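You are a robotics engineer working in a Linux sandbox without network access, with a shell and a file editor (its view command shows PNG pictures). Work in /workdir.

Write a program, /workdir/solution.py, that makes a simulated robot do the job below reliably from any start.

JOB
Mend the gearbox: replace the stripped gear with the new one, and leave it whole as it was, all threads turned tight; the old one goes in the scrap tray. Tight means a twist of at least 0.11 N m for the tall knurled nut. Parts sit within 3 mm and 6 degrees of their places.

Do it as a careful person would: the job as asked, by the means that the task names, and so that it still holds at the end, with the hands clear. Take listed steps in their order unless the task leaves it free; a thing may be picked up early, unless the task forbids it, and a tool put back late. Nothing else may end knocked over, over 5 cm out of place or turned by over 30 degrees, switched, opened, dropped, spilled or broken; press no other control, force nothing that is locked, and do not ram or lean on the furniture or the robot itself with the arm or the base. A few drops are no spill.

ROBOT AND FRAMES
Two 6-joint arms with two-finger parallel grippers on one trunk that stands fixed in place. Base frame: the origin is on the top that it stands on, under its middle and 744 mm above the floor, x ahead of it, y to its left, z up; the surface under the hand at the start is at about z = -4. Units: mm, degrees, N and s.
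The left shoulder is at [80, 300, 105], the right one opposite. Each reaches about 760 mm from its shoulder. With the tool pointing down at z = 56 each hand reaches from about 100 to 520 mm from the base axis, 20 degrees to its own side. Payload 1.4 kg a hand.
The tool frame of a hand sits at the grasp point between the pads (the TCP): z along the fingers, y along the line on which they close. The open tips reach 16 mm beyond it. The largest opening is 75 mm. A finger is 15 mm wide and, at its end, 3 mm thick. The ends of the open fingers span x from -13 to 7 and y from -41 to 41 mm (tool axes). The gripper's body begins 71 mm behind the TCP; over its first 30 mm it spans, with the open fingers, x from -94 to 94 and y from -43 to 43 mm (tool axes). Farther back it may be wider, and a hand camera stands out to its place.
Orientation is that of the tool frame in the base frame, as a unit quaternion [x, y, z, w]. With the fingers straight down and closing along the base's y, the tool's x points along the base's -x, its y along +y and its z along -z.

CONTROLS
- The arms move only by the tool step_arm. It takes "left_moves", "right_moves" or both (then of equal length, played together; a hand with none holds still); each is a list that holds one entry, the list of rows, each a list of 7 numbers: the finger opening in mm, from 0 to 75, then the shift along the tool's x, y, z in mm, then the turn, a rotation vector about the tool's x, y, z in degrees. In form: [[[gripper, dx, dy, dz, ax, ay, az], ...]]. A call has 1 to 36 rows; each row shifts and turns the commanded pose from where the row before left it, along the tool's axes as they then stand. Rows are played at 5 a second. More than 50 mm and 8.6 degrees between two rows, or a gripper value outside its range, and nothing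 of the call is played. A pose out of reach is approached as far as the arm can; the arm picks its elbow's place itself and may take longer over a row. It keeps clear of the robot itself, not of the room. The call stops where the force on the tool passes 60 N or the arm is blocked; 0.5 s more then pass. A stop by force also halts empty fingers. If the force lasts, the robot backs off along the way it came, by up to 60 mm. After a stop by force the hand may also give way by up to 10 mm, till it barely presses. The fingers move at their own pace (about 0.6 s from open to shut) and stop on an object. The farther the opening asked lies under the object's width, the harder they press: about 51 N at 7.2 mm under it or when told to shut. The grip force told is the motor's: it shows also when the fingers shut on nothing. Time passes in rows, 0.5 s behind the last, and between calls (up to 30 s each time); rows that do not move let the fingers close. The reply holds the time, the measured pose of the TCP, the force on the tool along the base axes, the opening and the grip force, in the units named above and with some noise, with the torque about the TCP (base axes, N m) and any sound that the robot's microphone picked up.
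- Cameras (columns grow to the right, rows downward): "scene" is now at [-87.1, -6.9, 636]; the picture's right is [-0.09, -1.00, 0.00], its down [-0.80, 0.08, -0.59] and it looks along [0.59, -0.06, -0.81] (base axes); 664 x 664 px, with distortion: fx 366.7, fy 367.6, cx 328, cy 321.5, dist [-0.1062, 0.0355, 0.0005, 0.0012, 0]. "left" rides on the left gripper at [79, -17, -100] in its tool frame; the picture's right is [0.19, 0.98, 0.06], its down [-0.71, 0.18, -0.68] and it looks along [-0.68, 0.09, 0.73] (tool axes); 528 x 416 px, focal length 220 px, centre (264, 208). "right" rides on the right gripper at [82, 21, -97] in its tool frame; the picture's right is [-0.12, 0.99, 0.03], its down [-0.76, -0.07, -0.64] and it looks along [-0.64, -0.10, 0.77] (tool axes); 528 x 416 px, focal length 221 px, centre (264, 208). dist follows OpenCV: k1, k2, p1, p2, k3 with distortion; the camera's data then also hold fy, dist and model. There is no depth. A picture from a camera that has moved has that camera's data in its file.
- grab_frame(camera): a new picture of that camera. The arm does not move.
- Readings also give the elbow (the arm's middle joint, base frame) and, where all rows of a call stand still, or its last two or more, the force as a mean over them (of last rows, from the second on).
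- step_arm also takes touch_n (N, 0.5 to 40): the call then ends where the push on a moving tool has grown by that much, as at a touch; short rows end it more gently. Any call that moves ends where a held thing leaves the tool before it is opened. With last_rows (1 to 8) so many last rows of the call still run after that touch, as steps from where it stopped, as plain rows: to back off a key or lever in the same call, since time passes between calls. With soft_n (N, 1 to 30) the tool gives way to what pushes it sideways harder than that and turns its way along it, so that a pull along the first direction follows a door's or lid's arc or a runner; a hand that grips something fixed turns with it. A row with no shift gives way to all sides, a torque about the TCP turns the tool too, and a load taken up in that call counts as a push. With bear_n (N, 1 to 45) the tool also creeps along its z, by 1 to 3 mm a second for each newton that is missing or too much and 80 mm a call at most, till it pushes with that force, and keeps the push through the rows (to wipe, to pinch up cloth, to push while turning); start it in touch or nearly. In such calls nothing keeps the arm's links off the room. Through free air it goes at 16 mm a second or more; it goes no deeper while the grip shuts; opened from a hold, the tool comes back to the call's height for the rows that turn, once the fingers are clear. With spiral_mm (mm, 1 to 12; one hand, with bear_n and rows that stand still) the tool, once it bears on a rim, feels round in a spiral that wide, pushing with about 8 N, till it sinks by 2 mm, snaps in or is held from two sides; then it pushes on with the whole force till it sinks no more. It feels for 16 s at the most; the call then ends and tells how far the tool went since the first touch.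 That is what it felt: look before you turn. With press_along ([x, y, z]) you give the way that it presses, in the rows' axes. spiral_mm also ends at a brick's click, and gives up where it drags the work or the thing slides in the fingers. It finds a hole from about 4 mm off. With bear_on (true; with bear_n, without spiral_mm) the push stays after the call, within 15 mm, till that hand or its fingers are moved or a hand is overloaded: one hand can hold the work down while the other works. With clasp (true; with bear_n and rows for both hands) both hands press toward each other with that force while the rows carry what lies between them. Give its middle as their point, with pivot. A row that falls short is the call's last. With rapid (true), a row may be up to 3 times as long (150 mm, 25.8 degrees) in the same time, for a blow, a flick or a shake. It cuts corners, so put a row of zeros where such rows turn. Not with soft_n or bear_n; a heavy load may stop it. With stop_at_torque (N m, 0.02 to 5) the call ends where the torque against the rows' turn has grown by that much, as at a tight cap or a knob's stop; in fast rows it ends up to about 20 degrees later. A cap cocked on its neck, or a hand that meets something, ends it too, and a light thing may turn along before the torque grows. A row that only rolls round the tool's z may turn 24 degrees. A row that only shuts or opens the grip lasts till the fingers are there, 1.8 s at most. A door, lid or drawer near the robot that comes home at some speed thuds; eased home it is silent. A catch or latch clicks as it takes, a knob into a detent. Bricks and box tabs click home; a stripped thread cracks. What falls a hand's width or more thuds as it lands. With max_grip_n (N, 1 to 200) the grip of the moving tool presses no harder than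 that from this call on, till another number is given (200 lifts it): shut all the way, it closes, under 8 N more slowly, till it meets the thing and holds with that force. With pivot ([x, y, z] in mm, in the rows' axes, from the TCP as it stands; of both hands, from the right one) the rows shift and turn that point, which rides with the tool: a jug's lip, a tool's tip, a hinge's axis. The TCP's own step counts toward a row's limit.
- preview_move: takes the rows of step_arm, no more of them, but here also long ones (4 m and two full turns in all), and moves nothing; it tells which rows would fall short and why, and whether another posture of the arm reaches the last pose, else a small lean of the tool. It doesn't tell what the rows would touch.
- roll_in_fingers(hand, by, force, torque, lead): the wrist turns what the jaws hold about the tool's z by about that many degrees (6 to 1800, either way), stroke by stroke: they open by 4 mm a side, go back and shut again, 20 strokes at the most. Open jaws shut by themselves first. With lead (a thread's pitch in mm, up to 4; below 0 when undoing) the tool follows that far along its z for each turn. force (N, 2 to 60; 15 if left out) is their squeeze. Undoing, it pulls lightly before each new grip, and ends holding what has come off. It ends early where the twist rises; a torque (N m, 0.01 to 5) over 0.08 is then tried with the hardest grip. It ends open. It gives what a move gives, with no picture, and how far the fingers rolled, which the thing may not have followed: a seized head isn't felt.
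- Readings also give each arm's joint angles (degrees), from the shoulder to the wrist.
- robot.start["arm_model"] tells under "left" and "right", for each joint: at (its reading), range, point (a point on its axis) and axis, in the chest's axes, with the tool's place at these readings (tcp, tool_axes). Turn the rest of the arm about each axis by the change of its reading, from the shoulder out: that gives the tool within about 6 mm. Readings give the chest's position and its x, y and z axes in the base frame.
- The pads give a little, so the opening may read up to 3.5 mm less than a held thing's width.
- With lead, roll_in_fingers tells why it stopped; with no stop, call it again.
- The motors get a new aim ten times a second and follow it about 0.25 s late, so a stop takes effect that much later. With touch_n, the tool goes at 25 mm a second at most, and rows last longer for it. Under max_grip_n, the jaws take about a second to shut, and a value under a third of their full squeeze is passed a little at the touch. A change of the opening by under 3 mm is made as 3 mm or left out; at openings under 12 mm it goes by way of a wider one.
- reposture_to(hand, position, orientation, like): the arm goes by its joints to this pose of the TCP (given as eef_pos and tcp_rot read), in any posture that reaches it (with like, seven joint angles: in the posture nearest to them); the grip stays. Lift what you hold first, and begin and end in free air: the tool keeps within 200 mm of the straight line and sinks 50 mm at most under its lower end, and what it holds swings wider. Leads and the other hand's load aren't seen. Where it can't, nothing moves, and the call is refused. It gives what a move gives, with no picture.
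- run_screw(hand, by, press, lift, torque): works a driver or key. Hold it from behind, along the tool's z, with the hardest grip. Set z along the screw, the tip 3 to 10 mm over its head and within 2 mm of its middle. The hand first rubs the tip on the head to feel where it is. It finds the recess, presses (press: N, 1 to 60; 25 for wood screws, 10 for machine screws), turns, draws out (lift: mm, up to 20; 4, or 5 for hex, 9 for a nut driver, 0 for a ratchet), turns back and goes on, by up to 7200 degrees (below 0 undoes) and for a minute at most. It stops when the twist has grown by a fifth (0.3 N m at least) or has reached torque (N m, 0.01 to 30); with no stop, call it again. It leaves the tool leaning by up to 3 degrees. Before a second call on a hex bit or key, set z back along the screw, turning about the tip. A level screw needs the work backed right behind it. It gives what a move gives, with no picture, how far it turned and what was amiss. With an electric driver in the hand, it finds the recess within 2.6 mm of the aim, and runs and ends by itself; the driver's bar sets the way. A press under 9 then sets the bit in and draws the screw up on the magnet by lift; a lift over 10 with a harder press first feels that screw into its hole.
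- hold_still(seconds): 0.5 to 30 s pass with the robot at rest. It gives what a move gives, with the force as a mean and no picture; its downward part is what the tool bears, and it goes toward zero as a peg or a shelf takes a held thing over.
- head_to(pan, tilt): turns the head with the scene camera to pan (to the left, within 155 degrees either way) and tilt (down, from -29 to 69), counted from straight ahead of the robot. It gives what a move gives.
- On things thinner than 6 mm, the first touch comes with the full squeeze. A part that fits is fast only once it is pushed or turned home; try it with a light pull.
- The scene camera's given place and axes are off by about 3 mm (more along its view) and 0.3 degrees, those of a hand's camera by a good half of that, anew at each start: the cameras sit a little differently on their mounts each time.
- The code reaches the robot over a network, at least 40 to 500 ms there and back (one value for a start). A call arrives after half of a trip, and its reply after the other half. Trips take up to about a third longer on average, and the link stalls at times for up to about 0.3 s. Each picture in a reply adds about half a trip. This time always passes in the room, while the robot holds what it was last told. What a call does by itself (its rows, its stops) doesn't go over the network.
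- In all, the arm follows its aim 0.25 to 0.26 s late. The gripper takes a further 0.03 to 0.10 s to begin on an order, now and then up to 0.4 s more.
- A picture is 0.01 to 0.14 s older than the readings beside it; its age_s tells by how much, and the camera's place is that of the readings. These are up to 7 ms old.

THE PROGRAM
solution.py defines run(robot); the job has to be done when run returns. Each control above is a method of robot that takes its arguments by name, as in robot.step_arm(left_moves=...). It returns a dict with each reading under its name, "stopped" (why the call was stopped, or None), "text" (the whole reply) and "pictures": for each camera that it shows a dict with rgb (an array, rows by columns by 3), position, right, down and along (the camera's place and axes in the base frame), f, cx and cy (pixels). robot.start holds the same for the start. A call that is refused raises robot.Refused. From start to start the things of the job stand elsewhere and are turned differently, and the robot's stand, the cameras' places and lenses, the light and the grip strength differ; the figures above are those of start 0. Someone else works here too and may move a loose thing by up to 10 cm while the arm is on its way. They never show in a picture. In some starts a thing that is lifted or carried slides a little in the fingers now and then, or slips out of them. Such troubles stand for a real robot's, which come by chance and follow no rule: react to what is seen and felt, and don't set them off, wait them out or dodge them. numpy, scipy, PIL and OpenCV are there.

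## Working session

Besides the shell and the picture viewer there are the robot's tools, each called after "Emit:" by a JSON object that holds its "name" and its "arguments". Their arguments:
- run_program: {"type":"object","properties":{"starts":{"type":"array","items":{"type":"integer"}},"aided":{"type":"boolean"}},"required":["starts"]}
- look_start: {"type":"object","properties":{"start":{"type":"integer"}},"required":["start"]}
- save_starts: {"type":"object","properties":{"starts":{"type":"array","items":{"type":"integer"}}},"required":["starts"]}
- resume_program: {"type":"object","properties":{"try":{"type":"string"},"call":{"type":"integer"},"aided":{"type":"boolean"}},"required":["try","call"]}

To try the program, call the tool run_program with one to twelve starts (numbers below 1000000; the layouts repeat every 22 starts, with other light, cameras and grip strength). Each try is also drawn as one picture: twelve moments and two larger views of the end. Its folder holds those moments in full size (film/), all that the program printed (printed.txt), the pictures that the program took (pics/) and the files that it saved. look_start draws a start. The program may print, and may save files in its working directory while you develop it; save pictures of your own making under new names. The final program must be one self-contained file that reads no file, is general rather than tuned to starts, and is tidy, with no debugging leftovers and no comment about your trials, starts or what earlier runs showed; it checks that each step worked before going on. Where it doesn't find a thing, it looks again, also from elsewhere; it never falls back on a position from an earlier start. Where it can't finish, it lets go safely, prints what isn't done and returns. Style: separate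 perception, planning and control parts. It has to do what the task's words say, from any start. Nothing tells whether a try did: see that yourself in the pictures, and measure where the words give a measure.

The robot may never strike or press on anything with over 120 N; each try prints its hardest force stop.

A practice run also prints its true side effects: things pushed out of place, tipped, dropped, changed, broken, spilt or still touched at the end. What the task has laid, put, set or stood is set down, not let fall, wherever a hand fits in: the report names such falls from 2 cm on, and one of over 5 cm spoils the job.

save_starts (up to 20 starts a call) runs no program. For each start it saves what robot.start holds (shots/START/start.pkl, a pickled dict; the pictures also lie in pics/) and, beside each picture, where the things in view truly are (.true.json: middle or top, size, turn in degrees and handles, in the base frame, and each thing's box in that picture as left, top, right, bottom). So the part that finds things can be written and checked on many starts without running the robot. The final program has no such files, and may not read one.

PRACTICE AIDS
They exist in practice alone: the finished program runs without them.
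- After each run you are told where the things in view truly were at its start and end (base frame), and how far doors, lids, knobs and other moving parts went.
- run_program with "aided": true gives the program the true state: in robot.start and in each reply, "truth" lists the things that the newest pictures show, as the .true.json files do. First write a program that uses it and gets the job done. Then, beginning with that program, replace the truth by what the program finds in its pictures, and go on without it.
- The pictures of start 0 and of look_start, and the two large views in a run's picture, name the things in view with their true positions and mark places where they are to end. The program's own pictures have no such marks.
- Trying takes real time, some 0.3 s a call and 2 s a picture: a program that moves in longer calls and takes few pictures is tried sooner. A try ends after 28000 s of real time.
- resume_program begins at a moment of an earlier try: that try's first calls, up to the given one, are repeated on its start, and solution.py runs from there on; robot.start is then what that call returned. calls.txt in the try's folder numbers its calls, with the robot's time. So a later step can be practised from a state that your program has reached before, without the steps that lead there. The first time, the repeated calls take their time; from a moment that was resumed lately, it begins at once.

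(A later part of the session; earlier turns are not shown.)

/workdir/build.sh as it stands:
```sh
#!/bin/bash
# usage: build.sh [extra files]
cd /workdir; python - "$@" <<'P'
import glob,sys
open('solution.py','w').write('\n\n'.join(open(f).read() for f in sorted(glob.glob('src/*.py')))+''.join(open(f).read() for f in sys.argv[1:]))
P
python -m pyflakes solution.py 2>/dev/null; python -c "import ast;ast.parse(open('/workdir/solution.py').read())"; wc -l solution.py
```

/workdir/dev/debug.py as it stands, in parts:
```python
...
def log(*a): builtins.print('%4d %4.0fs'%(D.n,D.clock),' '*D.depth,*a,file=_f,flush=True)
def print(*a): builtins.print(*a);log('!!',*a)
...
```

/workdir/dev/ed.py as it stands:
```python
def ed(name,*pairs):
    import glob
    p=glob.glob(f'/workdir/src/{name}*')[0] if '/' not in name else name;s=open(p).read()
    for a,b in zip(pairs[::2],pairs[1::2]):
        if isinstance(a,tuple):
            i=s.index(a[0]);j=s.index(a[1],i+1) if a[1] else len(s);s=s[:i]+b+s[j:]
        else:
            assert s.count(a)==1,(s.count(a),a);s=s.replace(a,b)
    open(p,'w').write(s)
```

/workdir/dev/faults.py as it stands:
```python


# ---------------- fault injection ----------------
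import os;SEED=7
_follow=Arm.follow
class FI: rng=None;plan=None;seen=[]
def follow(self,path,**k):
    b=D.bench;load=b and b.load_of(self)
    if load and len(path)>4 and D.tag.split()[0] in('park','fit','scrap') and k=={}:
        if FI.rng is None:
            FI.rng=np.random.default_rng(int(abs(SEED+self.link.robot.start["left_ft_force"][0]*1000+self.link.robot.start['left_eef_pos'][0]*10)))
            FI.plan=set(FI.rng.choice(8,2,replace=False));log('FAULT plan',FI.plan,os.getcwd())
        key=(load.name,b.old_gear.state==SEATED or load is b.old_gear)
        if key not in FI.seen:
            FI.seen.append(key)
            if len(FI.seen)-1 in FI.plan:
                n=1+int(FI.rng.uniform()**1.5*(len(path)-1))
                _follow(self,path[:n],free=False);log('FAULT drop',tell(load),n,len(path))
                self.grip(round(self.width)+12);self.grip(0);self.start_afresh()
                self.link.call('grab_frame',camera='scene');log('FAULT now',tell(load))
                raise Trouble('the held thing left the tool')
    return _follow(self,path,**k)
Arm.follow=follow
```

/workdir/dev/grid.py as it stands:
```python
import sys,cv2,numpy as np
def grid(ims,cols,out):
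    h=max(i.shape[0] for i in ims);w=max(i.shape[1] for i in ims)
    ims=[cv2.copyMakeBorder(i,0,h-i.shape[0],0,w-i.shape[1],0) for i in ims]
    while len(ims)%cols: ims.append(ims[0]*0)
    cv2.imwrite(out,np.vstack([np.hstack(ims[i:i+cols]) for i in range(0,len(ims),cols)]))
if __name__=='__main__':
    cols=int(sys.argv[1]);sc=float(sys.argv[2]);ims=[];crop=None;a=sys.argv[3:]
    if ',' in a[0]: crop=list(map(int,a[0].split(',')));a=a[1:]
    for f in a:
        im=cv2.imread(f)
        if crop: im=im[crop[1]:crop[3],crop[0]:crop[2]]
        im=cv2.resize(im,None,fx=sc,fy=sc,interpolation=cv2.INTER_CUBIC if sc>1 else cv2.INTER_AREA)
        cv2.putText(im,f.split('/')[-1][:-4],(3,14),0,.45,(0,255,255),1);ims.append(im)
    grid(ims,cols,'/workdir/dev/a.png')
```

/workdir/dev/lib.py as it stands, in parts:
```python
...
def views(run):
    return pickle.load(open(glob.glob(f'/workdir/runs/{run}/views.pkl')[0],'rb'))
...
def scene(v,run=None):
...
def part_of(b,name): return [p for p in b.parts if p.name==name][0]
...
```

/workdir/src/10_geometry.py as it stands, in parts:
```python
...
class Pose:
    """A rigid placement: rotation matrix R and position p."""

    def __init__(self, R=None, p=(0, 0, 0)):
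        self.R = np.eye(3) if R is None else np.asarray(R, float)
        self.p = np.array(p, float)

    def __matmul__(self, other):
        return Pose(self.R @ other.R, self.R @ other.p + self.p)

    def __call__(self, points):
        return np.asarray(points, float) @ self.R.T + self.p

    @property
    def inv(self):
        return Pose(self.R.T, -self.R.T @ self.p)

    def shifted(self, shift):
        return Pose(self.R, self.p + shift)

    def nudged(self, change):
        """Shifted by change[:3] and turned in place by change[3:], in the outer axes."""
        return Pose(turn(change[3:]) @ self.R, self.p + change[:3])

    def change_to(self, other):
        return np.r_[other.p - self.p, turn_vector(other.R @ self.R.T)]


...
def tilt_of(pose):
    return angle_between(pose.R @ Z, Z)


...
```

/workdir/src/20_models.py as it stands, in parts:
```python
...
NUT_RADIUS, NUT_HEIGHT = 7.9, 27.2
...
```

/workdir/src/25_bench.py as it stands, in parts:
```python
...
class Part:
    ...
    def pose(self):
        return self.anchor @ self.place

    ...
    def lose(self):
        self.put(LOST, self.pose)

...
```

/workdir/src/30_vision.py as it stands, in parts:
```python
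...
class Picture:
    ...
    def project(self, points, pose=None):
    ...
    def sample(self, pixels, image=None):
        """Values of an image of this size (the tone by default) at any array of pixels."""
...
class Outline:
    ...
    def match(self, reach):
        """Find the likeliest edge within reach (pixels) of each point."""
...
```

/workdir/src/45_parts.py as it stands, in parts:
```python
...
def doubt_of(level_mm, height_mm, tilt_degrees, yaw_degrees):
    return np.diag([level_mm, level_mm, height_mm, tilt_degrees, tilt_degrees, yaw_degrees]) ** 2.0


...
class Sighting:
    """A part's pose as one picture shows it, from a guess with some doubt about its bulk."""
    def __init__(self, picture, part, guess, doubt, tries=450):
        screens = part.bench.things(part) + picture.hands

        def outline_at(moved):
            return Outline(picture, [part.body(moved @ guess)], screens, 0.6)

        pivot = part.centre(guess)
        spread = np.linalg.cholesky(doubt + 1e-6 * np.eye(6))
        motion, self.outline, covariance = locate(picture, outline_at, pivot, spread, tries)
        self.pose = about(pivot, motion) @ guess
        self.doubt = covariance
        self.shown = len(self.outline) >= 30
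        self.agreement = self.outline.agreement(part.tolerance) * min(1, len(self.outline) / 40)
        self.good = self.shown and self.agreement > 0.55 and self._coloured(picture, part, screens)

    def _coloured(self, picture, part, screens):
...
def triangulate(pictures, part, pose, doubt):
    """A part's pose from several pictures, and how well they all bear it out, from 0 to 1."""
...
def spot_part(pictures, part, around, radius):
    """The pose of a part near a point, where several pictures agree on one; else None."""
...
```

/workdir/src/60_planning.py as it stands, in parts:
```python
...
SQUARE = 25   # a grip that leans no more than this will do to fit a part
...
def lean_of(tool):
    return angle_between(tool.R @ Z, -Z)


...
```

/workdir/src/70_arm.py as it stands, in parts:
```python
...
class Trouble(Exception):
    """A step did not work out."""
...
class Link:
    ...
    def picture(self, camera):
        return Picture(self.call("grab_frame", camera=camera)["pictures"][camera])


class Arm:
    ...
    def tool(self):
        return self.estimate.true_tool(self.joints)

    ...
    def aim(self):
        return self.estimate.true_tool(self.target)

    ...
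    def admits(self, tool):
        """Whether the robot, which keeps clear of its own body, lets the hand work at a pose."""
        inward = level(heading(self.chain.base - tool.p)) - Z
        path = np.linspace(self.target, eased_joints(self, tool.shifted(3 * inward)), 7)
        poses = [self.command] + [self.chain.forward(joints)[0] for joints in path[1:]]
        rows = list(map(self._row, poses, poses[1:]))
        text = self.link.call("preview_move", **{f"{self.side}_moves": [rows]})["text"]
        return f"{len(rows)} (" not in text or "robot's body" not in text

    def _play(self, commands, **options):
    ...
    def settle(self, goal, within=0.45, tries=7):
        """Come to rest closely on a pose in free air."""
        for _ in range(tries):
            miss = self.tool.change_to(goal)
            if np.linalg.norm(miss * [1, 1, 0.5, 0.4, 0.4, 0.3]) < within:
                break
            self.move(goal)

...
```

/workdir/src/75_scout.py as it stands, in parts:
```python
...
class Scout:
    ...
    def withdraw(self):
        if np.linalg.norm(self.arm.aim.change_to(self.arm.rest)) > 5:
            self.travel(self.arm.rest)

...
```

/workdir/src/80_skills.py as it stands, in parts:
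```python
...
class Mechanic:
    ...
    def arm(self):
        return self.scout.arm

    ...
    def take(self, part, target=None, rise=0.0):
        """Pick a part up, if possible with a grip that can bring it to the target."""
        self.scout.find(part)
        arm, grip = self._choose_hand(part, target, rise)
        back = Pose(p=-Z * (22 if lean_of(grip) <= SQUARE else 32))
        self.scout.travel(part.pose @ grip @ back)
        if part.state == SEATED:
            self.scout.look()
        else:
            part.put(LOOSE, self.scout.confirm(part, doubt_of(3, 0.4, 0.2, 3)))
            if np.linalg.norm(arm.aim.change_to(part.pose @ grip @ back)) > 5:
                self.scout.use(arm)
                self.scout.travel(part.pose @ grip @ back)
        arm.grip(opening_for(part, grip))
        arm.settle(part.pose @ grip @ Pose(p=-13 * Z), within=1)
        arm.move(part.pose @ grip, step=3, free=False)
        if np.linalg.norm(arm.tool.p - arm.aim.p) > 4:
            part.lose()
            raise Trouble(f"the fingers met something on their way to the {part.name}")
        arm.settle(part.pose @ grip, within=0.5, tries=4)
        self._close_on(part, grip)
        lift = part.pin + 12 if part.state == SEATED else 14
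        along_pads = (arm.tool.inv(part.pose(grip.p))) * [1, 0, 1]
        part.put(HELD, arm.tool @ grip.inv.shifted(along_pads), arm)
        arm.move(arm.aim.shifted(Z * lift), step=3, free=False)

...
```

```bash
cd /workdir/dev && python - <<'E'
from ed import ed
ed('45','''        self.good = self.shown and self.agreement > 0.55 and self._coloured(picture, part, screens)
''','''        if self.shown and isinstance(part, Nut) and self._gleams(picture, part):
            self.agreement += 0.15
        self.good = self.shown and self.agreement > 0.55 and self._coloured(picture, part, screens)

    def _gleams(self, picture, nut):
        """A nut that lies on the table mirrors it, so it has faint edges but a bright back."""
        centre = nut.centre(self.pose)
        middle = picture.project(centre)
        back, around = (picture.sample(middle + size * (self.outline.pixels - middle)).mean(1)
                        for size in (0.35, 1.5))
        return (abs(centre[2] - nut.bench.table - NUT_RADIUS) < 4
                and np.median(back) > 1.15 * np.percentile(around, 90))
''')
ed('70','''    @property
    def margin(self):''','''    @property
    def waits(self):
        return np.linalg.norm(self.aim.change_to(self.rest)) < 5

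    @property
    def margin(self):''',
'''        """Whether the robot, which keeps clear of its own body, lets the hand work at a pose."""
''','''        """Whether the robot, which keeps clear of itself, lets the hand work at a pose."""
''',
'''        return f"{len(rows)} (" not in text or "robot's body" not in text
''','''        other = next(arm for arm in self.link.arms if arm is not self)
        blocked = "robot's body" in text or (other.waits and "other arm" in text)
        return not (blocked and f"{len(rows)} (" in text)
''')
ed('75','''        if np.linalg.norm(self.arm.aim.change_to(self.arm.rest)) > 5:
''','''        if not self.arm.waits:
''')
ed('80','''        back = Pose(p=-Z * (22 if lean_of(grip) <= SQUARE else 32))
''','''        fallen = lean_of(grip) > SQUARE
        back = Pose(p=-Z * (32 if fallen else 22))
''','''        if np.linalg.norm(arm.tool.p - arm.aim.p) > 4:
            part.lose()
            raise Trouble(f"the fingers met something on their way to the {part.name}")
        arm.settle(part.pose @ grip, within=0.5, tries=4)
''','''        short = arm.tool.p - arm.aim.p  # beside a fallen part, the fingertips may touch the table
        if np.linalg.norm(short) > (6.5 if fallen else 4):
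            part.lose()
            raise Trouble(f"the fingers met something on their way to the {part.name}")
        arm.settle((part.pose @ grip).shifted(Z * max(short[2] - 2, 0)), within=0.5, tries=4)
''')
E
cat > t17.py <<'E'
from lib import *
import re
g0=Sighting._gleams
for run in sys.argv[1:]:
    V=views(run);L=open(f'/workdir/runs/{run}/log.txt').read().splitlines()
    for i,l in enumerate(L):
        m=re.match(r'\s*(\d+)\s+\d+s\s+look_round \[(.*)\] (\d)',l)
        if not m or m[3]=='0': continue
        vs=[v for v in V if v['n']<=int(m[1])][-int(m[3]):]
        nxt=[x for x in L[i:] if re.search(r'  (find|_measure) ',x)]
        if not nxt or 'nut' not in nxt[0] or '_measure' in L[i+1] or 'sight' in L[i+1]: continue
        name=re.search(r'(inner|outer) nut',nxt[0])[0]
        pics=[scene(v)[0] for v in vs];B=scene(vs[-1],run)[1];P=part_of(B,name);pt=np.array(m[2].split(),float)
        out=[]
        for g in (lambda *a:False,g0):
            Sighting._gleams=g;p=spot_part(pics,P,pt,110);out.append(p and (P.centre(p).round(),round(tilt_of(p))))
        print(run,m[1],name,pt,*out,flush=True)
E
(timeout 550 python t17.py 028_start19 028_start13 028_start8 028_start9 028_start11 > o1.txt 2>&1 &) ; timeout 550 python t17.py 028_start0 028_start12 028_start6 028_start16 028_start18 028_start20 027_start1 027_start2 027_start3 027_start4 027_start5 027_start7 027_start10 027_start14 027_start17 > o2.txt 2>&1; sleep 20; cat o1.txt o2.txt | cut -c1-170
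```

```text
028_start19 442 inner nut [188.8 305.6   5. ] None (array([189., 305.,   3.]), 91)
028_start19 453 inner nut [188.8 305.7   5. ] None (array([191., 307.,   4.]), 90)
028_start19 462 inner nut [252.6  39.8  88.7] (array([277.,  75.,  71.]), 3) (array([277.,  75.,  71.]), 3)
028_start19 480 inner nut [232.1 133.6  20. ] None None
028_start19 489 inner nut [189.7 -37.9  20. ] (array([226.,   5.,  61.]), 80) (array([226.,   5.,  61.]), 80)
028_start19 498 inner nut [334.2 -26.3  20. ] (array([286.,  76.,  60.]), 95) (array([286.,  76.,  60.]), 95)
028_start19 526 inner nut [189.6 305.6   5. ] None (array([187., 306.,   5.]), 90)
028_start19 537 inner nut [189.9 304.3   5. ] None (array([188., 305.,   3.]), 90)
028_start19 546 inner nut [252.6  39.8  88.8] (array([277.,  75.,  71.]), 2) (array([277.,  75.,  71.]), 2)
028_start19 564 inner nut [232.1 133.6  20. ] None None
028_start19 573 inner nut [189.7 -37.9  20. ] None None
028_start19 582 inner nut [334.2 -26.3  20. ] (array([287.,  76.,  60.]), 94) (array([287.,  76.,  60.]), 94)
028_start19 606 inner nut [416.   74.7  20. ] None None
028_start19 615 inner nut [307.7 226.9  20. ] None None
028_start19 636 inner nut [189.8 304.2   5. ] (array([188., 305.,   2.]), 90) (array([188., 307.,   4.]), 90)
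028_start19 683 inner nut [189.5 305.9   5. ] None (array([187., 306.,   5.]), 89)
028_start19 694 inner nut [190.2 304.8   5. ] (array([184., 305.,   5.]), 89) (array([186., 305.,   3.]), 89)
028_start19 740 inner nut [189.7 304.4   5. ] None (array([186., 306.,   4.]), 89)
028_start19 751 inner nut [189.3 305.8   5. ] None (array([189., 307.,   3.]), 89)
028_start19 760 inner nut [189.9 307.5  20. ] None (array([188., 306.,   4.]), 89)
028_start19 769 inner nut [252.6  39.8  88.8] None None
028_start19 778 inner nut [232.1 133.6  20. ] None None
028_start19 787 inner nut [189.7 -37.9  20. ] (array([226.,   5.,  61.]), 81) (array([226.,   5.,  61.]), 81)
028_start13 128 outer nut [145.7 -52.1   5. ] (array([132.,  25.,   6.]), 176) (array([143., -54.,   4.]), 90)
028_start13 154 outer nut [145.7 -52.1   5. ] (array([143., -53.,   4.]), 89) (array([143., -53.,   4.]), 89)
028_start13 212 outer nut [182.2 103.3   5. ] (array([179., 104.,   4.]), 91) (array([179., 104.,   4.]), 91)
028_start13 264 outer nut [295.1 275.7   5. ] (array([287., 272.,   7.]), 2) (array([287., 272.,   7.]), 1)
028_start13 344 inner nut [203.6  89.8   5. ] (array([196.,  87.,   8.]), 1) (array([197.,  88.,   7.]), 2)
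028_start13 737 outer nut [404.6  44.5   5. ] (array([315.,  34.,  94.]), 0) (array([315.,  34.,  94.]), 0)
028_start8 115 outer nut [182.1 -18.4   5. ] (array([175., -21.,   1.]), 89) (array([175., -21.,   1.]), 89)
028_start8 185 outer nut [113.7 -62.2   5. ] (array([109., -62.,   7.]), 2) (array([109., -62.,   7.]), 2)
028_start8 451 inner nut [158.4 -35.    5. ] (array([156., -35.,   3.]), 91) (array([156., -35.,   3.]), 91)
028_start8 504 inner nut [153.8  61.2   5. ] (array([154.,  62.,   1.]), 88) (array([154.,  62.,   1.]), 88)
028_start8 559 inner nut [292.8 275.1   5. ] (array([286., 272.,   6.]), 1) (array([286., 272.,   6.]), 1)
028_start9 133 outer nut [234.5 -70.5   5. ] (array([236., -69.,   2.]), 89) (array([236., -69.,   2.]), 89)
028_start9 189 outer nut [ 95.6 -78.4   5. ] (array([ 95., -76.,   8.]), 3) (array([ 95., -76.,   8.]), 3)
028_start9 478 inner nut [175.4 -75.4   5. ] (array([175., -75.,   1.]), 90) (array([175., -75.,   1.]), 90)
028_start9 547 inner nut [141.  -2.   5.] (array([139.,  -2.,   8.]), 2) (array([139.,  -2.,   8.]), 2)
028_start11 397 inner nut [248.5 157.7   5. ] (array([239., 154.,   7.]), 1) (array([239., 154.,   7.]), 1)
028_start12 427 inner nut [134. 119.   5.] (array([127., 115.,  11.]), 1) (array([127., 115.,  11.]), 1)
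028_start12 482 inner nut [154.8  73.4   5. ] (array([153.,  71.,   3.]), 90) (array([153.,  71.,   3.]), 90)
028_start12 541 inner nut [128.9  56.7   5. ] (array([125.,  56.,   8.]), 1) (array([125.,  56.,   8.]), 1)
028_start6 381 inner nut [268.4  71.1   5. ] (array([264.,  81.,   7.]), 1) (array([264.,  81.,   7.]), 1)
028_start16 127 outer nut [115.1 114.5   5. ] (array([114., 113.,   2.]), 90) (array([114., 113.,   2.]), 90)
028_start16 153 outer nut [115.5 114.5   5. ] (array([115., 113.,  -1.]), 90) (array([115., 113.,  -1.]), 90)
028_start16 177 outer nut [120.1  89.4  20. ] (array([115., 113.,  -2.]), 91) (array([115., 113.,   1.]), 88)
028_start16 201 outer nut [261.5 127.   91.5] None None
028_start16 210 outer nut [181.7 180.5  20. ] (array([113., 114.,   4.]), 89) (array([113., 114.,   3.]), 89)
028_start16 262 outer nut [ 91.4 107.9   5. ] (array([ 90., 104.,   1.]), 91) (array([ 90., 104.,   1.]), 91)
028_start16 315 outer nut [  85.3 -120.6    5. ] (array([  81., -118.,   10.]), 0) (array([  81., -118.,   10.]), 0)
028_start18 386 inner nut [173.6 103.3   5. ] (array([173., 102.,   2.]), 90) (array([173., 102.,   2.]), 90)
028_start18 437 inner nut [137.5  91.2   5. ] (array([137.,  88.,  -1.]), 90) (array([137.,  88.,  -1.]), 90)
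028_start18 491 inner nut [112.9  60.6   5. ] (array([110.,  59.,   8.]), 1) (array([110.,  59.,   8.]), 1)
028_start20 137 outer nut [200.  -74.9   5. ] (array([194., -75.,   8.]), 1) (array([194., -75.,   8.]), 1)
028_start20 237 inner nut [260.3 -22.3   5. ] (array([261., -21.,   2.]), 89) (array([261., -21.,   2.]), 88)
028_start20 272 inner nut [ 252.6 -119.2    5. ] (array([ 251., -119.,    2.]), 90) (array([ 251., -119.,    2.]), 90)
028_start20 328 inner nut [ 263.1 -139.2    5. ] (array([ 257., -136.,    7.]), 1) (array([ 257., -136.,    7.]), 1)
027_start1 414 inner nut [191.4   4.9   5. ] (array([190.,   5.,   2.]), 90) (array([190.,   5.,   2.]), 90)
027_start1 470 inner nut [151.1  46.8   5. ] (array([150.,  45.,   1.]), 90) (array([150.,  45.,   2.]), 91)
027_start1 520 inner nut [129.  49.   5.] (array([125.,  48.,   8.]), 177) (array([125.,  48.,   8.]), 177)
027_start2 162 outer nut [ 222.  -132.7    5. ] (array([ 221., -132.,    2.]), 90) (array([ 221., -132.,    2.]), 90)
027_start2 219 outer nut [ 234.  -153.1    5. ] (array([ 226., -151.,    6.]), 1) (array([ 226., -151.,    6.]), 1)
027_start2 533 inner nut [264.1 -42.    5. ] (array([252., -41.,  11.]), 0) (array([252., -41.,  11.]), 0)
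027_start2 582 inner nut [136.6 -90.3   5. ] (array([206., -10.,   5.]), 91) (array([136., -94.,   2.]), 89)
027_start2 593 inner nut [138.5 -91.2   5. ] (array([135., -94.,   3.]), 89) (array([135., -94.,   3.]), 89)
027_start2 651 inner nut [137.5 -90.9   5. ] (array([135., -91.,   4.]), 90) (array([135., -91.,   4.]), 90)
027_start2 709 inner nut [ 75.2 -93.6   5. ] (array([ 68., -93.,  10.]), 2) (array([ 68., -93.,  10.]), 2)
027_start2 985 outer nut [ 235.  -150.9    5. ] (array([ 228., -150.,    7.]), 1) (array([ 228., -150.,    7.]), 1)
027_start3 127 outer nut [286.8 -10.3  20. ] (array([287., -10.,  26.]), 4) (array([287., -10.,  26.]), 4)
027_start5 562 outer nut [230.  -17.8   5. ] (array([229., -16.,   2.]), 90) (array([228., -17.,   4.]), 90)
027_start5 614 outer nut [228.8 -49.1   5. ] (array([225., -46.,   6.]), 2) (array([225., -46.,   6.]), 2)
027_start10 487 outer nut [176.  103.1   5. ] (array([175., 104.,   2.]), 89) (array([175., 104.,   2.]), 89)
027_start10 536 outer nut [174.8 105.    5. ] (array([175., 104.,   2.]), 89) (array([175., 104.,   2.]), 89)
027_start10 591 outer nut [158.2  78.2   5. ] (array([159.,  78.,   1.]), 89) (array([159.,  78.,   1.]), 89)
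027_start10 648 outer nut [154.2  29.9   5. ] (array([152.,  30.,   6.]), 0) (array([152.,  30.,   6.]), 0)
027_start14 119 outer nut [198.2 -54.9   5. ] (array([192., -54.,   3.]), 89) (array([192., -54.,   3.]), 89)
027_start14 145 outer nut [121.8 -87.7   5. ] (array([119., -86.,   2.]), 90) (array([119., -86.,   2.]), 90)
027_start14 199 outer nut [  72. -110.    5.] (array([  67., -105.,    7.]), 179) (array([  67., -105.,    7.]), 179)
027_start14 287 inner nut [195.5 -32.7   5. ] (array([187., -37.,   2.]), 87) (array([187., -37.,   2.]), 87)
027_start14 356 inner nut [ 282.2 -249.5    5. ] (array([ 274., -243.,    7.]), 0) (array([ 274., -243.,    7.]), 0)
027_start17 133 outer nut [314.1  25.9   5. ] (array([310.,  24.,   1.]), 90) (array([310.,  24.,   1.]), 90)
027_start17 204 outer nut [ 304.5 -143.9    5. ] (array([ 305., -147.,    2.]), 89) (array([ 305., -147.,    2.]), 89)
027_start17 258 outer nut [ 310.5 -146.     5. ] (array([ 304., -148.,    8.]), 2) (array([ 304., -148.,    8.]), 2)
```

```bash
cd /workdir/dev && awk '$1>=120 && $1<=235' ../runs/028_start16/log.txt | grep -v " look [0-9]" | cut -c1-170; python - <<'E'
from lib import *
run='028_start16';V=views(run);g0=Sighting._gleams
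L=open(f'/workdir/runs/{run}/log.txt').read().splitlines()
ns=[(int(l.split()[0]),int(L[i-1].split(']')[1].split()[0])) for i,l in enumerate(L) if '_measure outer' in l][:4]
P0=[scene(v)[1].nuts[0].pose for v in V if v['n']>ns[-1][0]][0]
for n,k in ns:
    vs=[v for v in V if v['n']<=n][-k:];pics=[scene(v)[0] for v in vs];B=scene(vs[-1],run)[1];P=B.nuts[0]
    for g in (lambda *a:False,g0):
        Sighting._gleams=g;p,m=triangulate(pics,P,P0,doubt_of(2,2,4,4));print(n,k,round(m,2),P.centre(p)-P.centre(P0))
E
```

```text
 127  234s    look_round [115.1 114.5   5. ] 3 
 142  254s     look_round [113.6 113.    9.7] 5 
 142  254s    _measure outer nut lost [  25.5 -144.1   43.9] tilt 0 | true-est [-24.2  -5.3 -35.9] tilt 90 cpu 1.1
 153  276s    look_round [115.5 114.5   5. ] 3 
 168  298s     look_round [115.  113.1   7.1] 5 
 168  298s    _measure outer nut lost [  25.5 -144.1   43.9] tilt 0 | true-est [-24.2  -5.3 -35.9] tilt 90 cpu 1.1
 177  309s    look_round [120.1  89.4  20. ] 3 
 192  330s     look_round [114.6 112.5   6.1] 5 
 192  330s    _measure outer nut lost [  25.5 -144.1   43.9] tilt 0 | true-est [-24.2  -5.3 -35.9] tilt 90 cpu 1.2
 201  342s    look_round [261.5 127.   91.5] 3 
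 210  355s    look_round [181.7 180.5  20. ] 3 
 225  377s     look_round [113.  113.7  11.7] 5 cpu 1.1
 225  377s    _measure outer nut loose [   1.2 -148.1    8.5] tilt 90 | true-est [ 0.1 -1.2 -0.5] tilt 90 cpu 1.5
 225  377s   find outer nut loose [   1.2 -148.1    8.5] tilt 90 | true-est [ 0.1 -1.2 -0.5] tilt 90 cpu 23.2
 225  377s   find outer nut loose [   1.2 -148.1    8.5] tilt 90 | true-est [ 0.1 -1.2 -0.5] tilt 90 
 225  377s   park outer nut
 225  377s     find outer nut loose [   1.2 -148.1    8.5] tilt 90 | true-est [ 0.1 -1.2 -0.5] tilt 90 
 227  377s     grasp left lean 81 world 9 roll 1 at [118.  100.5   3.5] 
 229  384s        sight outer nut 108 0.81 True [ 0.7  0.1 -0.   0.  -0.   0.7]
 229  384s     confirm outer nut moved [ 0.7  0.1 -0.   0.  -0.   0.7] 
 234  393s    take outer nut held [   0.8 -148.4   21.5] tilt 90 | true-est [ 0.4 -2.  -0.5] tilt 90 w 14.7 
142 5 0.42 [-2.64 -0.41 -4.26]
142 5 0.51 [-2.64 -0.41 -4.26]
168 5 0.44 [-1.84 -0.43 -4.4 ]
168 5 0.51 [-1.84 -0.43 -4.4 ]
192 5 0.6 [ 0.44 -0.55 -3.13]
192 5 0.67 [ 0.77 -0.76 -3.45]
225 5 0.58 [ 0.34 -0.37  0.83]
225 5 0.7 [ 0.61 -0.68  0.68]
```

```bash
cd /workdir && ./build.sh dev/debug.py dev/faults.py && awk 'length>100' src/*.py; df -h /workdir | tail -1
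```

```text
2366 solution.py
/dev/vda        252G  7.9G   74G  10% /
```

Emit:
{"name": "run_program", "arguments": {"starts": [15,19,21,23,24,25,26,27,29,32,36,39], "aided": true}}

```text
start 15: the program ran to its end; ended at 1787 s after 1140 calls; force stops 0; side effects: none; picture: runs/029_start15/film.png
truly, at the start (base frame, mm): new gear middle [167.0, -6.0, 8.0], turned -28.0 degrees; gearbox lid middle [232.0, 113.0, 80.0], turned -85.0 degrees; tall knurled nut middle [228.0, 161.0, 82.0], turned -85.0 degrees; tall knurled nut middle [237.0, 66.0, 82.0], turned -85.0 degrees; scrap top [305.0, -20.0, 0.0], turned -82.0 degrees; gearbox leaflet middle [507.0, 102.0, 125.0], turned -93.0 degrees; scrap tray middle [305.0, -20.0, 9.0], turned -82.0 degrees
truly, at the end (base frame, mm): new gear middle [124.0, -289.0, 9.0], turned -127.0 degrees; gearbox lid middle [140.0, 93.0, 11.0], turned -63.0 degrees; tall knurled nut middle [206.0, -56.0, 10.0], turned 115.0 degrees; tall knurled nut middle [117.0, -72.0, 10.0], turned 106.0 degrees; stripped gear middle [307.0, -20.0, 12.0], turned -133.0 degrees; scrap top [305.0, -20.0, 0.0], turned -82.0 degrees; gearbox leaflet middle [507.0, 102.0, 125.0], turned -93.0 degrees; scrap tray middle [305.0, -20.0, 9.0], turned -82.0 degrees
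Trouble: the held thing left the tool.
Trouble: the held thing left the tool.
Trouble: the new gear isn't to be found.
Trouble: the new gear isn't to be found.
Trouble: the new gear isn't to be found.
Trouble: the new gear isn't to be found.
Trouble: the new gear isn't to be found.
Not done: fit the new gear, fit the lid, screw on the inner nut, screw on the outer nut.

start 19: the program ran to its end; ended at 1314 s after 952 calls; force stops 0; side effects: none; picture: runs/029_start19/film.png
truly, at the start (base frame, mm): new gear middle [265.0, 194.0, 4.0], turned 51.0 degrees; gearbox lid middle [251.0, 45.0, 73.0], turned -129.0 degrees; tall knurled nut middle [280.0, 81.0, 77.0], turned -40.0 degrees; tall knurled nut middle [222.0, 10.0, 77.0], turned 72.0 degrees; scrap top [108.0, -126.0, -3.0], turned 82.0 degrees; scrap tray middle [108.0, -126.0, 7.0], turned 82.0 degrees; gearbox leaflet middle [491.0, -81.0, 128.0], turned -138.0 degrees
truly, at the end (base frame, mm): gearbox lid middle [251.0, 47.0, 73.0], turned -129.0 degrees; tall knurled nut middle [280.0, 81.0, 76.0], turned 133.0 degrees; tall knurled nut middle [222.0, 10.0, 76.0], turned 78.0 degrees; stripped gear middle [112.0, -126.0, 8.0], turned -177.0 degrees; scrap top [108.0, -126.0, -3.0], turned 82.0 degrees; scrap tray middle [108.0, -126.0, 7.0], turned 82.0 degrees; gearbox leaflet middle [491.0, -81.0, 128.0], turned -138.0 degrees
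Trouble: the left hand stopped: stopped in row 14 (left hand): the held thing left the tool; the commanded pose is now the measured one.
Trouble: the held thing left the tool.
The inner nut is tight, at 0.29 N m.
Trouble: the held thing left the tool.
The outer nut is tight, at 0.19 N m.
The gearbox is mended.

start 21: the program ran to its end; ended at 938 s after 782 calls; force stops 0; side effects: none; picture: runs/029_start21/film.png
truly, at the start (base frame, mm): new gear middle [230.0, -135.0, 2.0], turned -112.0 degrees; gearbox lid middle [280.0, 121.0, 69.0], turned -91.0 degrees; tall knurled nut middle [281.0, 166.0, 73.0], turned 14.0 degrees; tall knurled nut middle [280.0, 76.0, 73.0], turned 127.0 degrees; scrap top [318.0, -15.0, -6.0], turned 102.0 degrees; gearbox leaflet middle [518.0, 52.0, 117.0], turned -82.0 degrees; scrap tray middle [318.0, -15.0, 4.0], turned 102.0 degrees
truly, at the end (base frame, mm): gearbox lid middle [281.0, 120.0, 69.0], turned -91.0 degrees; tall knurled nut middle [281.0, 166.0, 72.0], turned 94.0 degrees; tall knurled nut middle [280.0, 76.0, 72.0], turned 169.0 degrees; stripped gear middle [319.0, -14.0, 6.0], turned -107.0 degrees; scrap top [318.0, -15.0, -6.0], turned 102.0 degrees; scrap tray middle [318.0, -15.0, 4.0], turned 102.0 degrees; gearbox leaflet middle [518.0, 52.0, 117.0], turned -82.0 degrees
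Trouble: the held thing left the tool.
Trouble: the held thing left the tool.
The inner nut is tight, at 0.20 N m.
The outer nut is tight, at 0.26 N m.
The gearbox is mended.

start 23: the program ran to its end; ended at 1300 s after 823 calls; force stops 0; side effects: none; picture: runs/029_start23/film.png
truly, at the start (base frame, mm): new gear middle [214.0, -42.0, 9.0], turned 79.0 degrees; gearbox lid middle [325.0, 55.0, 80.0], turned -91.0 degrees; tall knurled nut middle [326.0, 102.0, 84.0], turned 52.0 degrees; tall knurled nut middle [324.0, 7.0, 84.0], turned 138.0 degrees; scrap top [380.0, -131.0, 1.0], turned -148.0 degrees; scrap tray middle [380.0, -131.0, 10.0], turned -148.0 degrees; gearbox leaflet middle [586.0, 149.0, 123.0], turned -93.0 degrees
truly, at the end (base frame, mm): gearbox lid middle [325.0, 56.0, 80.0], turned -91.0 degrees; tall knurled nut middle [326.0, 102.0, 83.0], turned 69.0 degrees; tall knurled nut middle [324.0, 7.0, 83.0], turned 83.0 degrees; stripped gear middle [382.0, -131.0, 13.0], turned 132.0 degrees; scrap top [380.0, -131.0, 1.0], turned -148.0 degrees; scrap tray middle [380.0, -131.0, 10.0], turned -148.0 degrees; gearbox leaflet middle [586.0, 149.0, 123.0], turned -93.0 degrees
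Trouble: the held thing left the tool.
Trouble: the held thing left the tool.
The inner nut is tight, at 0.30 N m.
The outer nut is tight, at 0.39 N m.
The gearbox is mended.

start 24: the program ran to its end; ended at 3271 s after 2019 calls; force stops 0; side effects: none; picture: runs/029_start24/film.png
truly, at the start (base frame, mm): new gear middle [136.0, -21.0, 2.0], turned -174.0 degrees; gearbox lid middle [228.0, 48.0, 72.0], turned -85.0 degrees; tall knurled nut middle [225.0, 94.0, 75.0], turned -85.0 degrees; tall knurled nut middle [232.0, 1.0, 75.0], turned -85.0 degrees; scrap top [335.0, -157.0, -5.0], turned -85.0 degrees; scrap tray middle [335.0, -157.0, 4.0], turned -85.0 degrees; gearbox leaflet middle [513.0, 88.0, 130.0], turned -92.0 degrees
truly, at the end (base frame, mm): new gear middle [135.0, -34.0, 2.0], turned -172.0 degrees; gearbox lid middle [106.0, 90.0, 5.0], turned -38.0 degrees; tall knurled nut middle [106.0, -88.0, 4.0], turned -104.0 degrees; tall knurled nut middle [211.0, -61.0, 4.0], turned -67.0 degrees; stripped gear middle [225.0, 58.0, 58.0], turned -85.0 degrees; scrap top [335.0, -157.0, -5.0], turned -85.0 degrees; scrap tray middle [335.0, -157.0, 4.0], turned -85.0 degrees; gearbox leaflet middle [513.0, 88.0, 130.0], turned -92.0 degrees
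Trouble: the held thing left the tool.
Trouble: the lid doesn't stay upright.
Trouble: the lid doesn't stay upright.
Trouble: the lid doesn't stay upright.
Trouble: the lid doesn't stay upright.
Trouble: the lid doesn't stay upright.
Not done: take off the lid, scrap the stripped gear, fit the new gear, fit the lid, screw on the inner nut, screw on the outer nut.

start 25: the program ran to its end; ended at 1042 s after 759 calls; force stops 0; side effects: none; picture: runs/029_start25/film.png
truly, at the start (base frame, mm): new gear middle [88.0, -98.0, 4.0], turned -69.0 degrees; gearbox lid middle [301.0, 47.0, 74.0], turned -83.0 degrees; tall knurled nut middle [295.0, 93.0, 76.0], turned -83.0 degrees; tall knurled nut middle [306.0, 1.0, 76.0], turned -83.0 degrees; scrap top [388.0, -82.0, -4.0], turned -11.0 degrees; gearbox leaflet middle [526.0, 232.0, 125.0], turned -87.0 degrees; scrap tray middle [388.0, -82.0, 6.0], turned -11.0 degrees
truly, at the end (base frame, mm): gearbox lid middle [301.0, 48.0, 74.0], turned -83.0 degrees; tall knurled nut middle [295.0, 93.0, 76.0], turned -96.0 degrees; tall knurled nut middle [306.0, 1.0, 76.0], turned 117.0 degrees; stripped gear middle [387.0, -82.0, 8.0], turned 159.0 degrees; scrap top [388.0, -82.0, -4.0], turned -11.0 degrees; gearbox leaflet middle [526.0, 232.0, 125.0], turned -87.0 degrees; scrap tray middle [388.0, -82.0, 6.0], turned -11.0 degrees
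Trouble: the held thing left the tool.
Trouble: the held thing left the tool.
The inner nut is tight, at 0.24 N m.
The outer nut is tight, at 0.22 N m.
The gearbox is mended.

start 26: the program ran to its end; ended at 605 s after 591 calls; force stops 0; side effects: none; picture: runs/029_start26/film.png
truly, at the start (base frame, mm): new gear middle [217.0, 112.0, 6.0], turned 177.0 degrees; gearbox lid middle [289.0, 142.0, 78.0], turned -87.0 degrees; tall knurled nut middle [287.0, 189.0, 82.0], turned 153.0 degrees; tall knurled nut middle [292.0, 94.0, 82.0], turned 94.0 degrees; scrap top [369.0, 4.0, -2.0], turned -163.0 degrees; gearbox leaflet middle [589.0, 135.0, 125.0], turned -88.0 degrees; scrap tray middle [369.0, 4.0, 8.0], turned -163.0 degrees
truly, at the end (base frame, mm): new gear middle [217.0, 112.0, 6.0], turned 177.0 degrees; gearbox lid middle [154.0, -43.0, 9.0], turned -87.0 degrees; tall knurled nut middle [229.0, 31.0, 8.0], turned -15.0 degrees; tall knurled nut middle [260.0, -15.0, 8.0], turned -60.0 degrees; stripped gear middle [38.0, 140.0, 6.0], turned -84.0 degrees; scrap top [369.0, 4.0, -2.0], turned -163.0 degrees; scrap tray middle [369.0, 4.0, 8.0], turned -163.0 degrees; gearbox leaflet middle [589.0, 135.0, 125.0], turned -88.0 degrees
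Trouble: the held thing left the tool.
Trouble: the left hand fell short of its aim.
Trouble: the right hand fell short of its aim.
Trouble: the left hand fell short of its aim.
Trouble: the right hand fell short of its aim.
Trouble: the left hand fell short of its aim.
Not done: scrap the stripped gear, fit the new gear, fit the lid, screw on the inner nut, screw on the outer nut.

start 27: the program ran to its end; ended at 1155 s after 788 calls; force stops 0; side effects: none; picture: runs/029_start27/film.png
truly, at the start (base frame, mm): new gear middle [225.0, 32.0, 11.0], turned 131.0 degrees; gearbox lid middle [274.0, 107.0, 77.0], turned -91.0 degrees; tall knurled nut middle [275.0, 151.0, 81.0], turned 70.0 degrees; tall knurled nut middle [273.0, 62.0, 80.0], turned -91.0 degrees; scrap top [359.0, -94.0, 3.0], turned -88.0 degrees; gearbox leaflet middle [567.0, 239.0, 131.0], turned -95.0 degrees; scrap tray middle [359.0, -94.0, 13.0], turned -88.0 degrees
truly, at the end (base frame, mm): gearbox lid middle [274.0, 106.0, 77.0], turned -92.0 degrees; tall knurled nut middle [275.0, 151.0, 80.0], turned 164.0 degrees; tall knurled nut middle [273.0, 62.0, 80.0], turned 59.0 degrees; stripped gear middle [359.0, -97.0, 15.0], turned -10.0 degrees; scrap top [359.0, -94.0, 3.0], turned -88.0 degrees; scrap tray middle [359.0, -94.0, 13.0], turned -88.0 degrees; gearbox leaflet middle [567.0, 239.0, 131.0], turned -95.0 degrees
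Trouble: the stripped gear didn't meet the ground where it should.
Trouble: the held thing left the tool.
The inner nut is tight, at 0.44 N m.
Trouble: the held thing left the tool.
The outer nut is tight, at 0.54 N m.
The gearbox is mended.

start 29: the program ran to its end; ended at 1202 s after 911 calls; force stops 0; side effects: none; picture: runs/029_start29/film.png
truly, at the start (base frame, mm): new gear middle [367.0, 88.0, 5.0], turned 80.0 degrees; gearbox lid middle [269.0, 116.0, 76.0], turned -91.0 degrees; tall knurled nut middle [270.0, 163.0, 79.0], turned -91.0 degrees; tall knurled nut middle [267.0, 68.0, 79.0], turned -91.0 degrees; scrap top [369.0, -94.0, -3.0], turned -91.0 degrees; scrap tray middle [369.0, -94.0, 6.0], turned -91.0 degrees; gearbox leaflet middle [557.0, 73.0, 127.0], turned -98.0 degrees
truly, at the end (base frame, mm): gearbox lid middle [268.0, 116.0, 76.0], turned -92.0 degrees; tall knurled nut middle [270.0, 163.0, 79.0], turned 11.0 degrees; tall knurled nut middle [267.0, 68.0, 79.0], turned 125.0 degrees; stripped gear middle [371.0, -94.0, 8.0], turned 170.0 degrees; scrap top [369.0, -94.0, -3.0], turned -91.0 degrees; scrap tray middle [369.0, -94.0, 6.0], turned -91.0 degrees; gearbox leaflet middle [557.0, 73.0, 127.0], turned -98.0 degrees
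Trouble: the held thing left the tool.
Trouble: the held thing left the tool.
The inner nut is tight, at 0.46 N m.
The outer nut is tight, at 0.50 N m.
The gearbox is mended.

start 32: the program ran to its end; ended at 998 s after 713 calls; force stops 0; side effects: none; picture: runs/029_start32/film.png
truly, at the start (base frame, mm): new gear middle [17.0, 136.0, 9.0], turned 69.0 degrees; gearbox lid middle [252.0, 134.0, 76.0], turned -85.0 degrees; tall knurled nut middle [248.0, 178.0, 79.0], turned -85.0 degrees; tall knurled nut middle [255.0, 89.0, 80.0], turned 108.0 degrees; scrap top [326.0, -26.0, 2.0], turned -100.0 degrees; gearbox leaflet middle [575.0, 90.0, 136.0], turned -87.0 degrees; scrap tray middle [326.0, -26.0, 12.0], turned -100.0 degrees
truly, at the end (base frame, mm): gearbox lid middle [251.0, 134.0, 76.0], turned -85.0 degrees; tall knurled nut middle [248.0, 178.0, 79.0], turned -99.0 degrees; tall knurled nut middle [255.0, 89.0, 79.0], turned 134.0 degrees; stripped gear middle [328.0, -26.0, 13.0], turned -100.0 degrees; scrap top [326.0, -26.0, 2.0], turned -100.0 degrees; scrap tray middle [326.0, -26.0, 12.0], turned -100.0 degrees; gearbox leaflet middle [575.0, 90.0, 136.0], turned -87.0 degrees
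Trouble: the held thing left the tool.
Trouble: the held thing left the tool.
The inner nut is tight, at 0.44 N m.
The outer nut is tight, at 0.36 N m.
The gearbox is mended.

start 36: the program ran to its end; ended at 426 s after 242 calls; force stops 0; side effects: none; picture: runs/029_start36/film.png
truly, at the start (base frame, mm): new gear middle [103.0, -8.0, 7.0], turned 141.0 degrees; gearbox lid middle [212.0, 54.0, 76.0], turned -96.0 degrees; tall knurled nut middle [217.0, 99.0, 80.0], turned -14.0 degrees; tall knurled nut middle [208.0, 8.0, 80.0], turned 177.0 degrees; scrap top [271.0, -84.0, -1.0], turned 92.0 degrees; scrap tray middle [271.0, -84.0, 9.0], turned 92.0 degrees; gearbox leaflet middle [458.0, -70.0, 119.0], turned -98.0 degrees
truly, at the end (base frame, mm): new gear middle [103.0, -8.0, 7.0], turned 141.0 degrees; gearbox lid middle [213.0, 53.0, 76.0], turned -95.0 degrees; tall knurled nut middle [217.0, 99.0, 80.0], turned -14.0 degrees; tall knurled nut middle [150.0, -92.0, 3.0], turned -67.0 degrees; scrap top [271.0, -84.0, -1.0], turned 92.0 degrees; scrap tray middle [271.0, -84.0, 9.0], turned 92.0 degrees; gearbox leaflet middle [458.0, -70.0, 119.0], turned -98.0 degrees
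Trouble: the held thing left the tool.
Trouble: no hand gets at the outer nut.
Trouble: there is no clear way for the left hand.
Trouble: there is no clear way for the left hand.
Trouble: there is no clear way for the left hand.
Trouble: there is no clear way for the left hand.
Not done: take off the outer nut, take off the inner nut, take off the lid, scrap the stripped gear, fit the new gear, fit the lid, screw on the inner nut, screw on the outer nut.

start 39: the program ran to its end; ended at 1264 s after 781 calls; force stops 0; side effects: none; picture: runs/029_start39/film.png
truly, at the start (base frame, mm): new gear middle [172.0, -29.0, 4.0], turned 65.0 degrees; gearbox lid middle [304.0, 128.0, 73.0], turned -84.0 degrees; tall knurled nut middle [299.0, 175.0, 76.0], turned -84.0 degrees; tall knurled nut middle [309.0, 82.0, 76.0], turned -84.0 degrees; scrap top [387.0, -30.0, -4.0], turned 65.0 degrees; gearbox leaflet middle [602.0, 166.0, 126.0], turned -91.0 degrees; scrap tray middle [387.0, -30.0, 6.0], turned 65.0 degrees
truly, at the end (base frame, mm): gearbox lid middle [304.0, 128.0, 73.0], turned -84.0 degrees; tall knurled nut middle [299.0, 175.0, 76.0], turned 173.0 degrees; tall knurled nut middle [309.0, 82.0, 76.0], turned 125.0 degrees; stripped gear middle [388.0, -27.0, 7.0], turned -127.0 degrees; scrap top [387.0, -30.0, -4.0], turned 65.0 degrees; scrap tray middle [387.0, -30.0, 6.0], turned 65.0 degrees; gearbox leaflet middle [602.0, 166.0, 126.0], turned -91.0 degrees
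Trouble: the held thing left the tool.
Trouble: the held thing left the tool.
The inner nut is tight, at 0.42 N m.
The outer nut is tight, at 0.33 N m.
The gearbox is mended.
```

```bash
cd /workdir && grep "leant on" runs/029*/log.txt | cut -c1-200 | head; for s in 24; do echo "== $s"; grep -A400 "FAULT drop" runs/029_start$s/log.txt | grep -v " look [0-9]" | uniq | cut -c1-200 | head -48; done
```

```text
== 24
 261  447s    FAULT drop lid held [-16.  -47.4 122.3] tilt 0 | true-est [-0.6 -0.7 -0.3] tilt 0 3 13
 264  450s    FAULT now lid held [-17.1 -47.8 122.3] tilt 0 | true-est [  41.   -65.1 -108.3] tilt 178
 264  450s  !! Trouble: the held thing left the tool.
 264  450s  recover
 267  454s  take_off lid
 279  474s    look_round [119.3  27.    5. ] 3 cpu 1.2
 294  500s     look_round [117.3  15.   23.9] 5 cpu 1.8
 294  500s    _measure lid loose [  24.8 -113.4   15.1] tilt 180 | true-est [-0.8  0.5 -1.1] tilt 178 cpu 2.5
 294  500s   find lid loose [  24.8 -113.4   15.1] tilt 180 | true-est [-0.8  0.5 -1.1] tilt 178 cpu 14.1
 294  500s   find lid loose [  24.8 -113.4   15.1] tilt 180 | true-est [-0.8  0.5 -1.1] tilt 178 
 294  500s   park lid
 294  500s     find lid loose [  24.8 -113.4   15.1] tilt 180 | true-est [-0.8  0.5 -1.1] tilt 178 
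 297  500s     grasp left lean 147 world 33 roll -13 at [116.7  15.1  23.8] 
 299  508s        sight lid 300 0.88 True [ 0.5 -0.4 -0.   0.1 -0.1  0.4]
 299  508s     confirm lid moved [ 0.5 -0.4 -0.   0.1 -0.1  0.4] 
 312  526s    take lid held [  24.1 -112.9   28.9] tilt 179 | true-est [-1.2  0.2 -0.9] tilt 179 w 16.7 
 315  526s    parking [ 90.  105.   22.4] tilt 180 roll 68 
 317  534s       sight lid 158 0.75 True [ 0.   0.1 -0.1 -0.  -0.  -0.1]
 317  534s       sight lid 157 0.83 True [-0.4  0.5 -0.1  0.4 -0.3 -0.2]
 317  534s    check_hold lid held [ -70.3 -134.2   27.4] tilt 179 | true-est [-3.   0.7 -1.4] tilt 178 place [-44.4   0.   36.6] 
 325  544s     lower 2.6 
 328  548s     _let_go lid lost [ -65.5 -133.8   16.4] tilt 180 | true-est [-3.6  2.  -2.4] tilt 180 w 29.4 
 328  548s    _stand lid lost [ -65.5 -133.8   16.4] tilt 180 | true-est [-3.6  2.  -2.4] tilt 180 w 29.4 
 340  573s    look_round [ 96.7 105.9   5. ] 3 cpu 1.2
 355  600s     look_round [ 90.4 105.8  24.4] 5 cpu 1.6
 355  600s    _measure lid loose [ -66.1 -132.2   15.7] tilt 180 | true-est [-3.   0.4 -1.7] tilt 180 cpu 2.3
 355  600s   find lid loose [ -66.1 -132.2   15.7] tilt 180 | true-est [-3.   0.4 -1.7] tilt 180 cpu 12.6
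 355  600s   park lid
 355  600s     find lid loose [ -66.1 -132.2   15.7] tilt 180 | true-est [-3.   0.4 -1.7] tilt 180 
 357  600s     grasp left lean 141 world 39 roll -111 at [ 90.7 104.2  24.4] 
 359  607s        sight lid 295 0.72 True [-3.2 -2.1 -0.1 -0.   0.1 -0.5]
 359  607s     confirm lid moved [-3.2 -2.1 -0.1 -0.   0.1 -0.5] 
 368  620s    take lid held [ -64.4 -135.9   29. ] tilt 179 | true-est [-4.7  4.1 -1. ] tilt 179 w 16.7 
 369  620s    parking [105.   90.   22.3] tilt 180 roll -117 
 371  623s       sight lid 280 0.50 False [-0.1  0.1 -0.  -0.   0.   0.1]
 371  623s       sight lid 280 0.93 True [-0.2  1.5  3.9 -0.6 -0.5  1.4]
 371  623s    check_hold lid held [ -53.6 -118.2   32.3] tilt 180 | true-est [-1.9  3.3 -4.3] tilt 179 place [42.2 -1.2 38.1] 
 376  630s     lower 4.2 
 379  634s     _let_go lid lost [ -48.8 -116.3   19. ] tilt 179 | true-est [-2.5  4.  -5. ] tilt 180 w 29.4 
 379  634s    _stand lid lost [ -48.8 -116.3   19. ] tilt 179 | true-est [-2.5  4.  -5. ] tilt 180 w 29.4 
 392  663s    look_round [119.1  90.7   5. ] 3 cpu 1.2
 407  690s     look_round [111.4  89.5  24.8] 5 cpu 1.7
 407  690s    _measure lid loose [ -49.8 -112.8   15.2] tilt 180 | true-est [-1.5  0.5 -1.2] tilt 180 cpu 2.4
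 407  690s   find lid loose [ -49.8 -112.8   15.2] tilt 180 | true-est [-1.5  0.5 -1.2] tilt 180 cpu 14.2
 407  690s   park lid
 407  690s     find lid loose [ -49.8 -112.8   15.2] tilt 180 | true-est [-1.5  0.5 -1.2] tilt 180 
 414  690s     grasp left lean 150 world 30 roll -119 at [111.3  89.5  23.9] 
 416  701s        sight lid 277 0.64 True [-1.2 -2.9 -0.1 -0.   0.1 -0.3]
```

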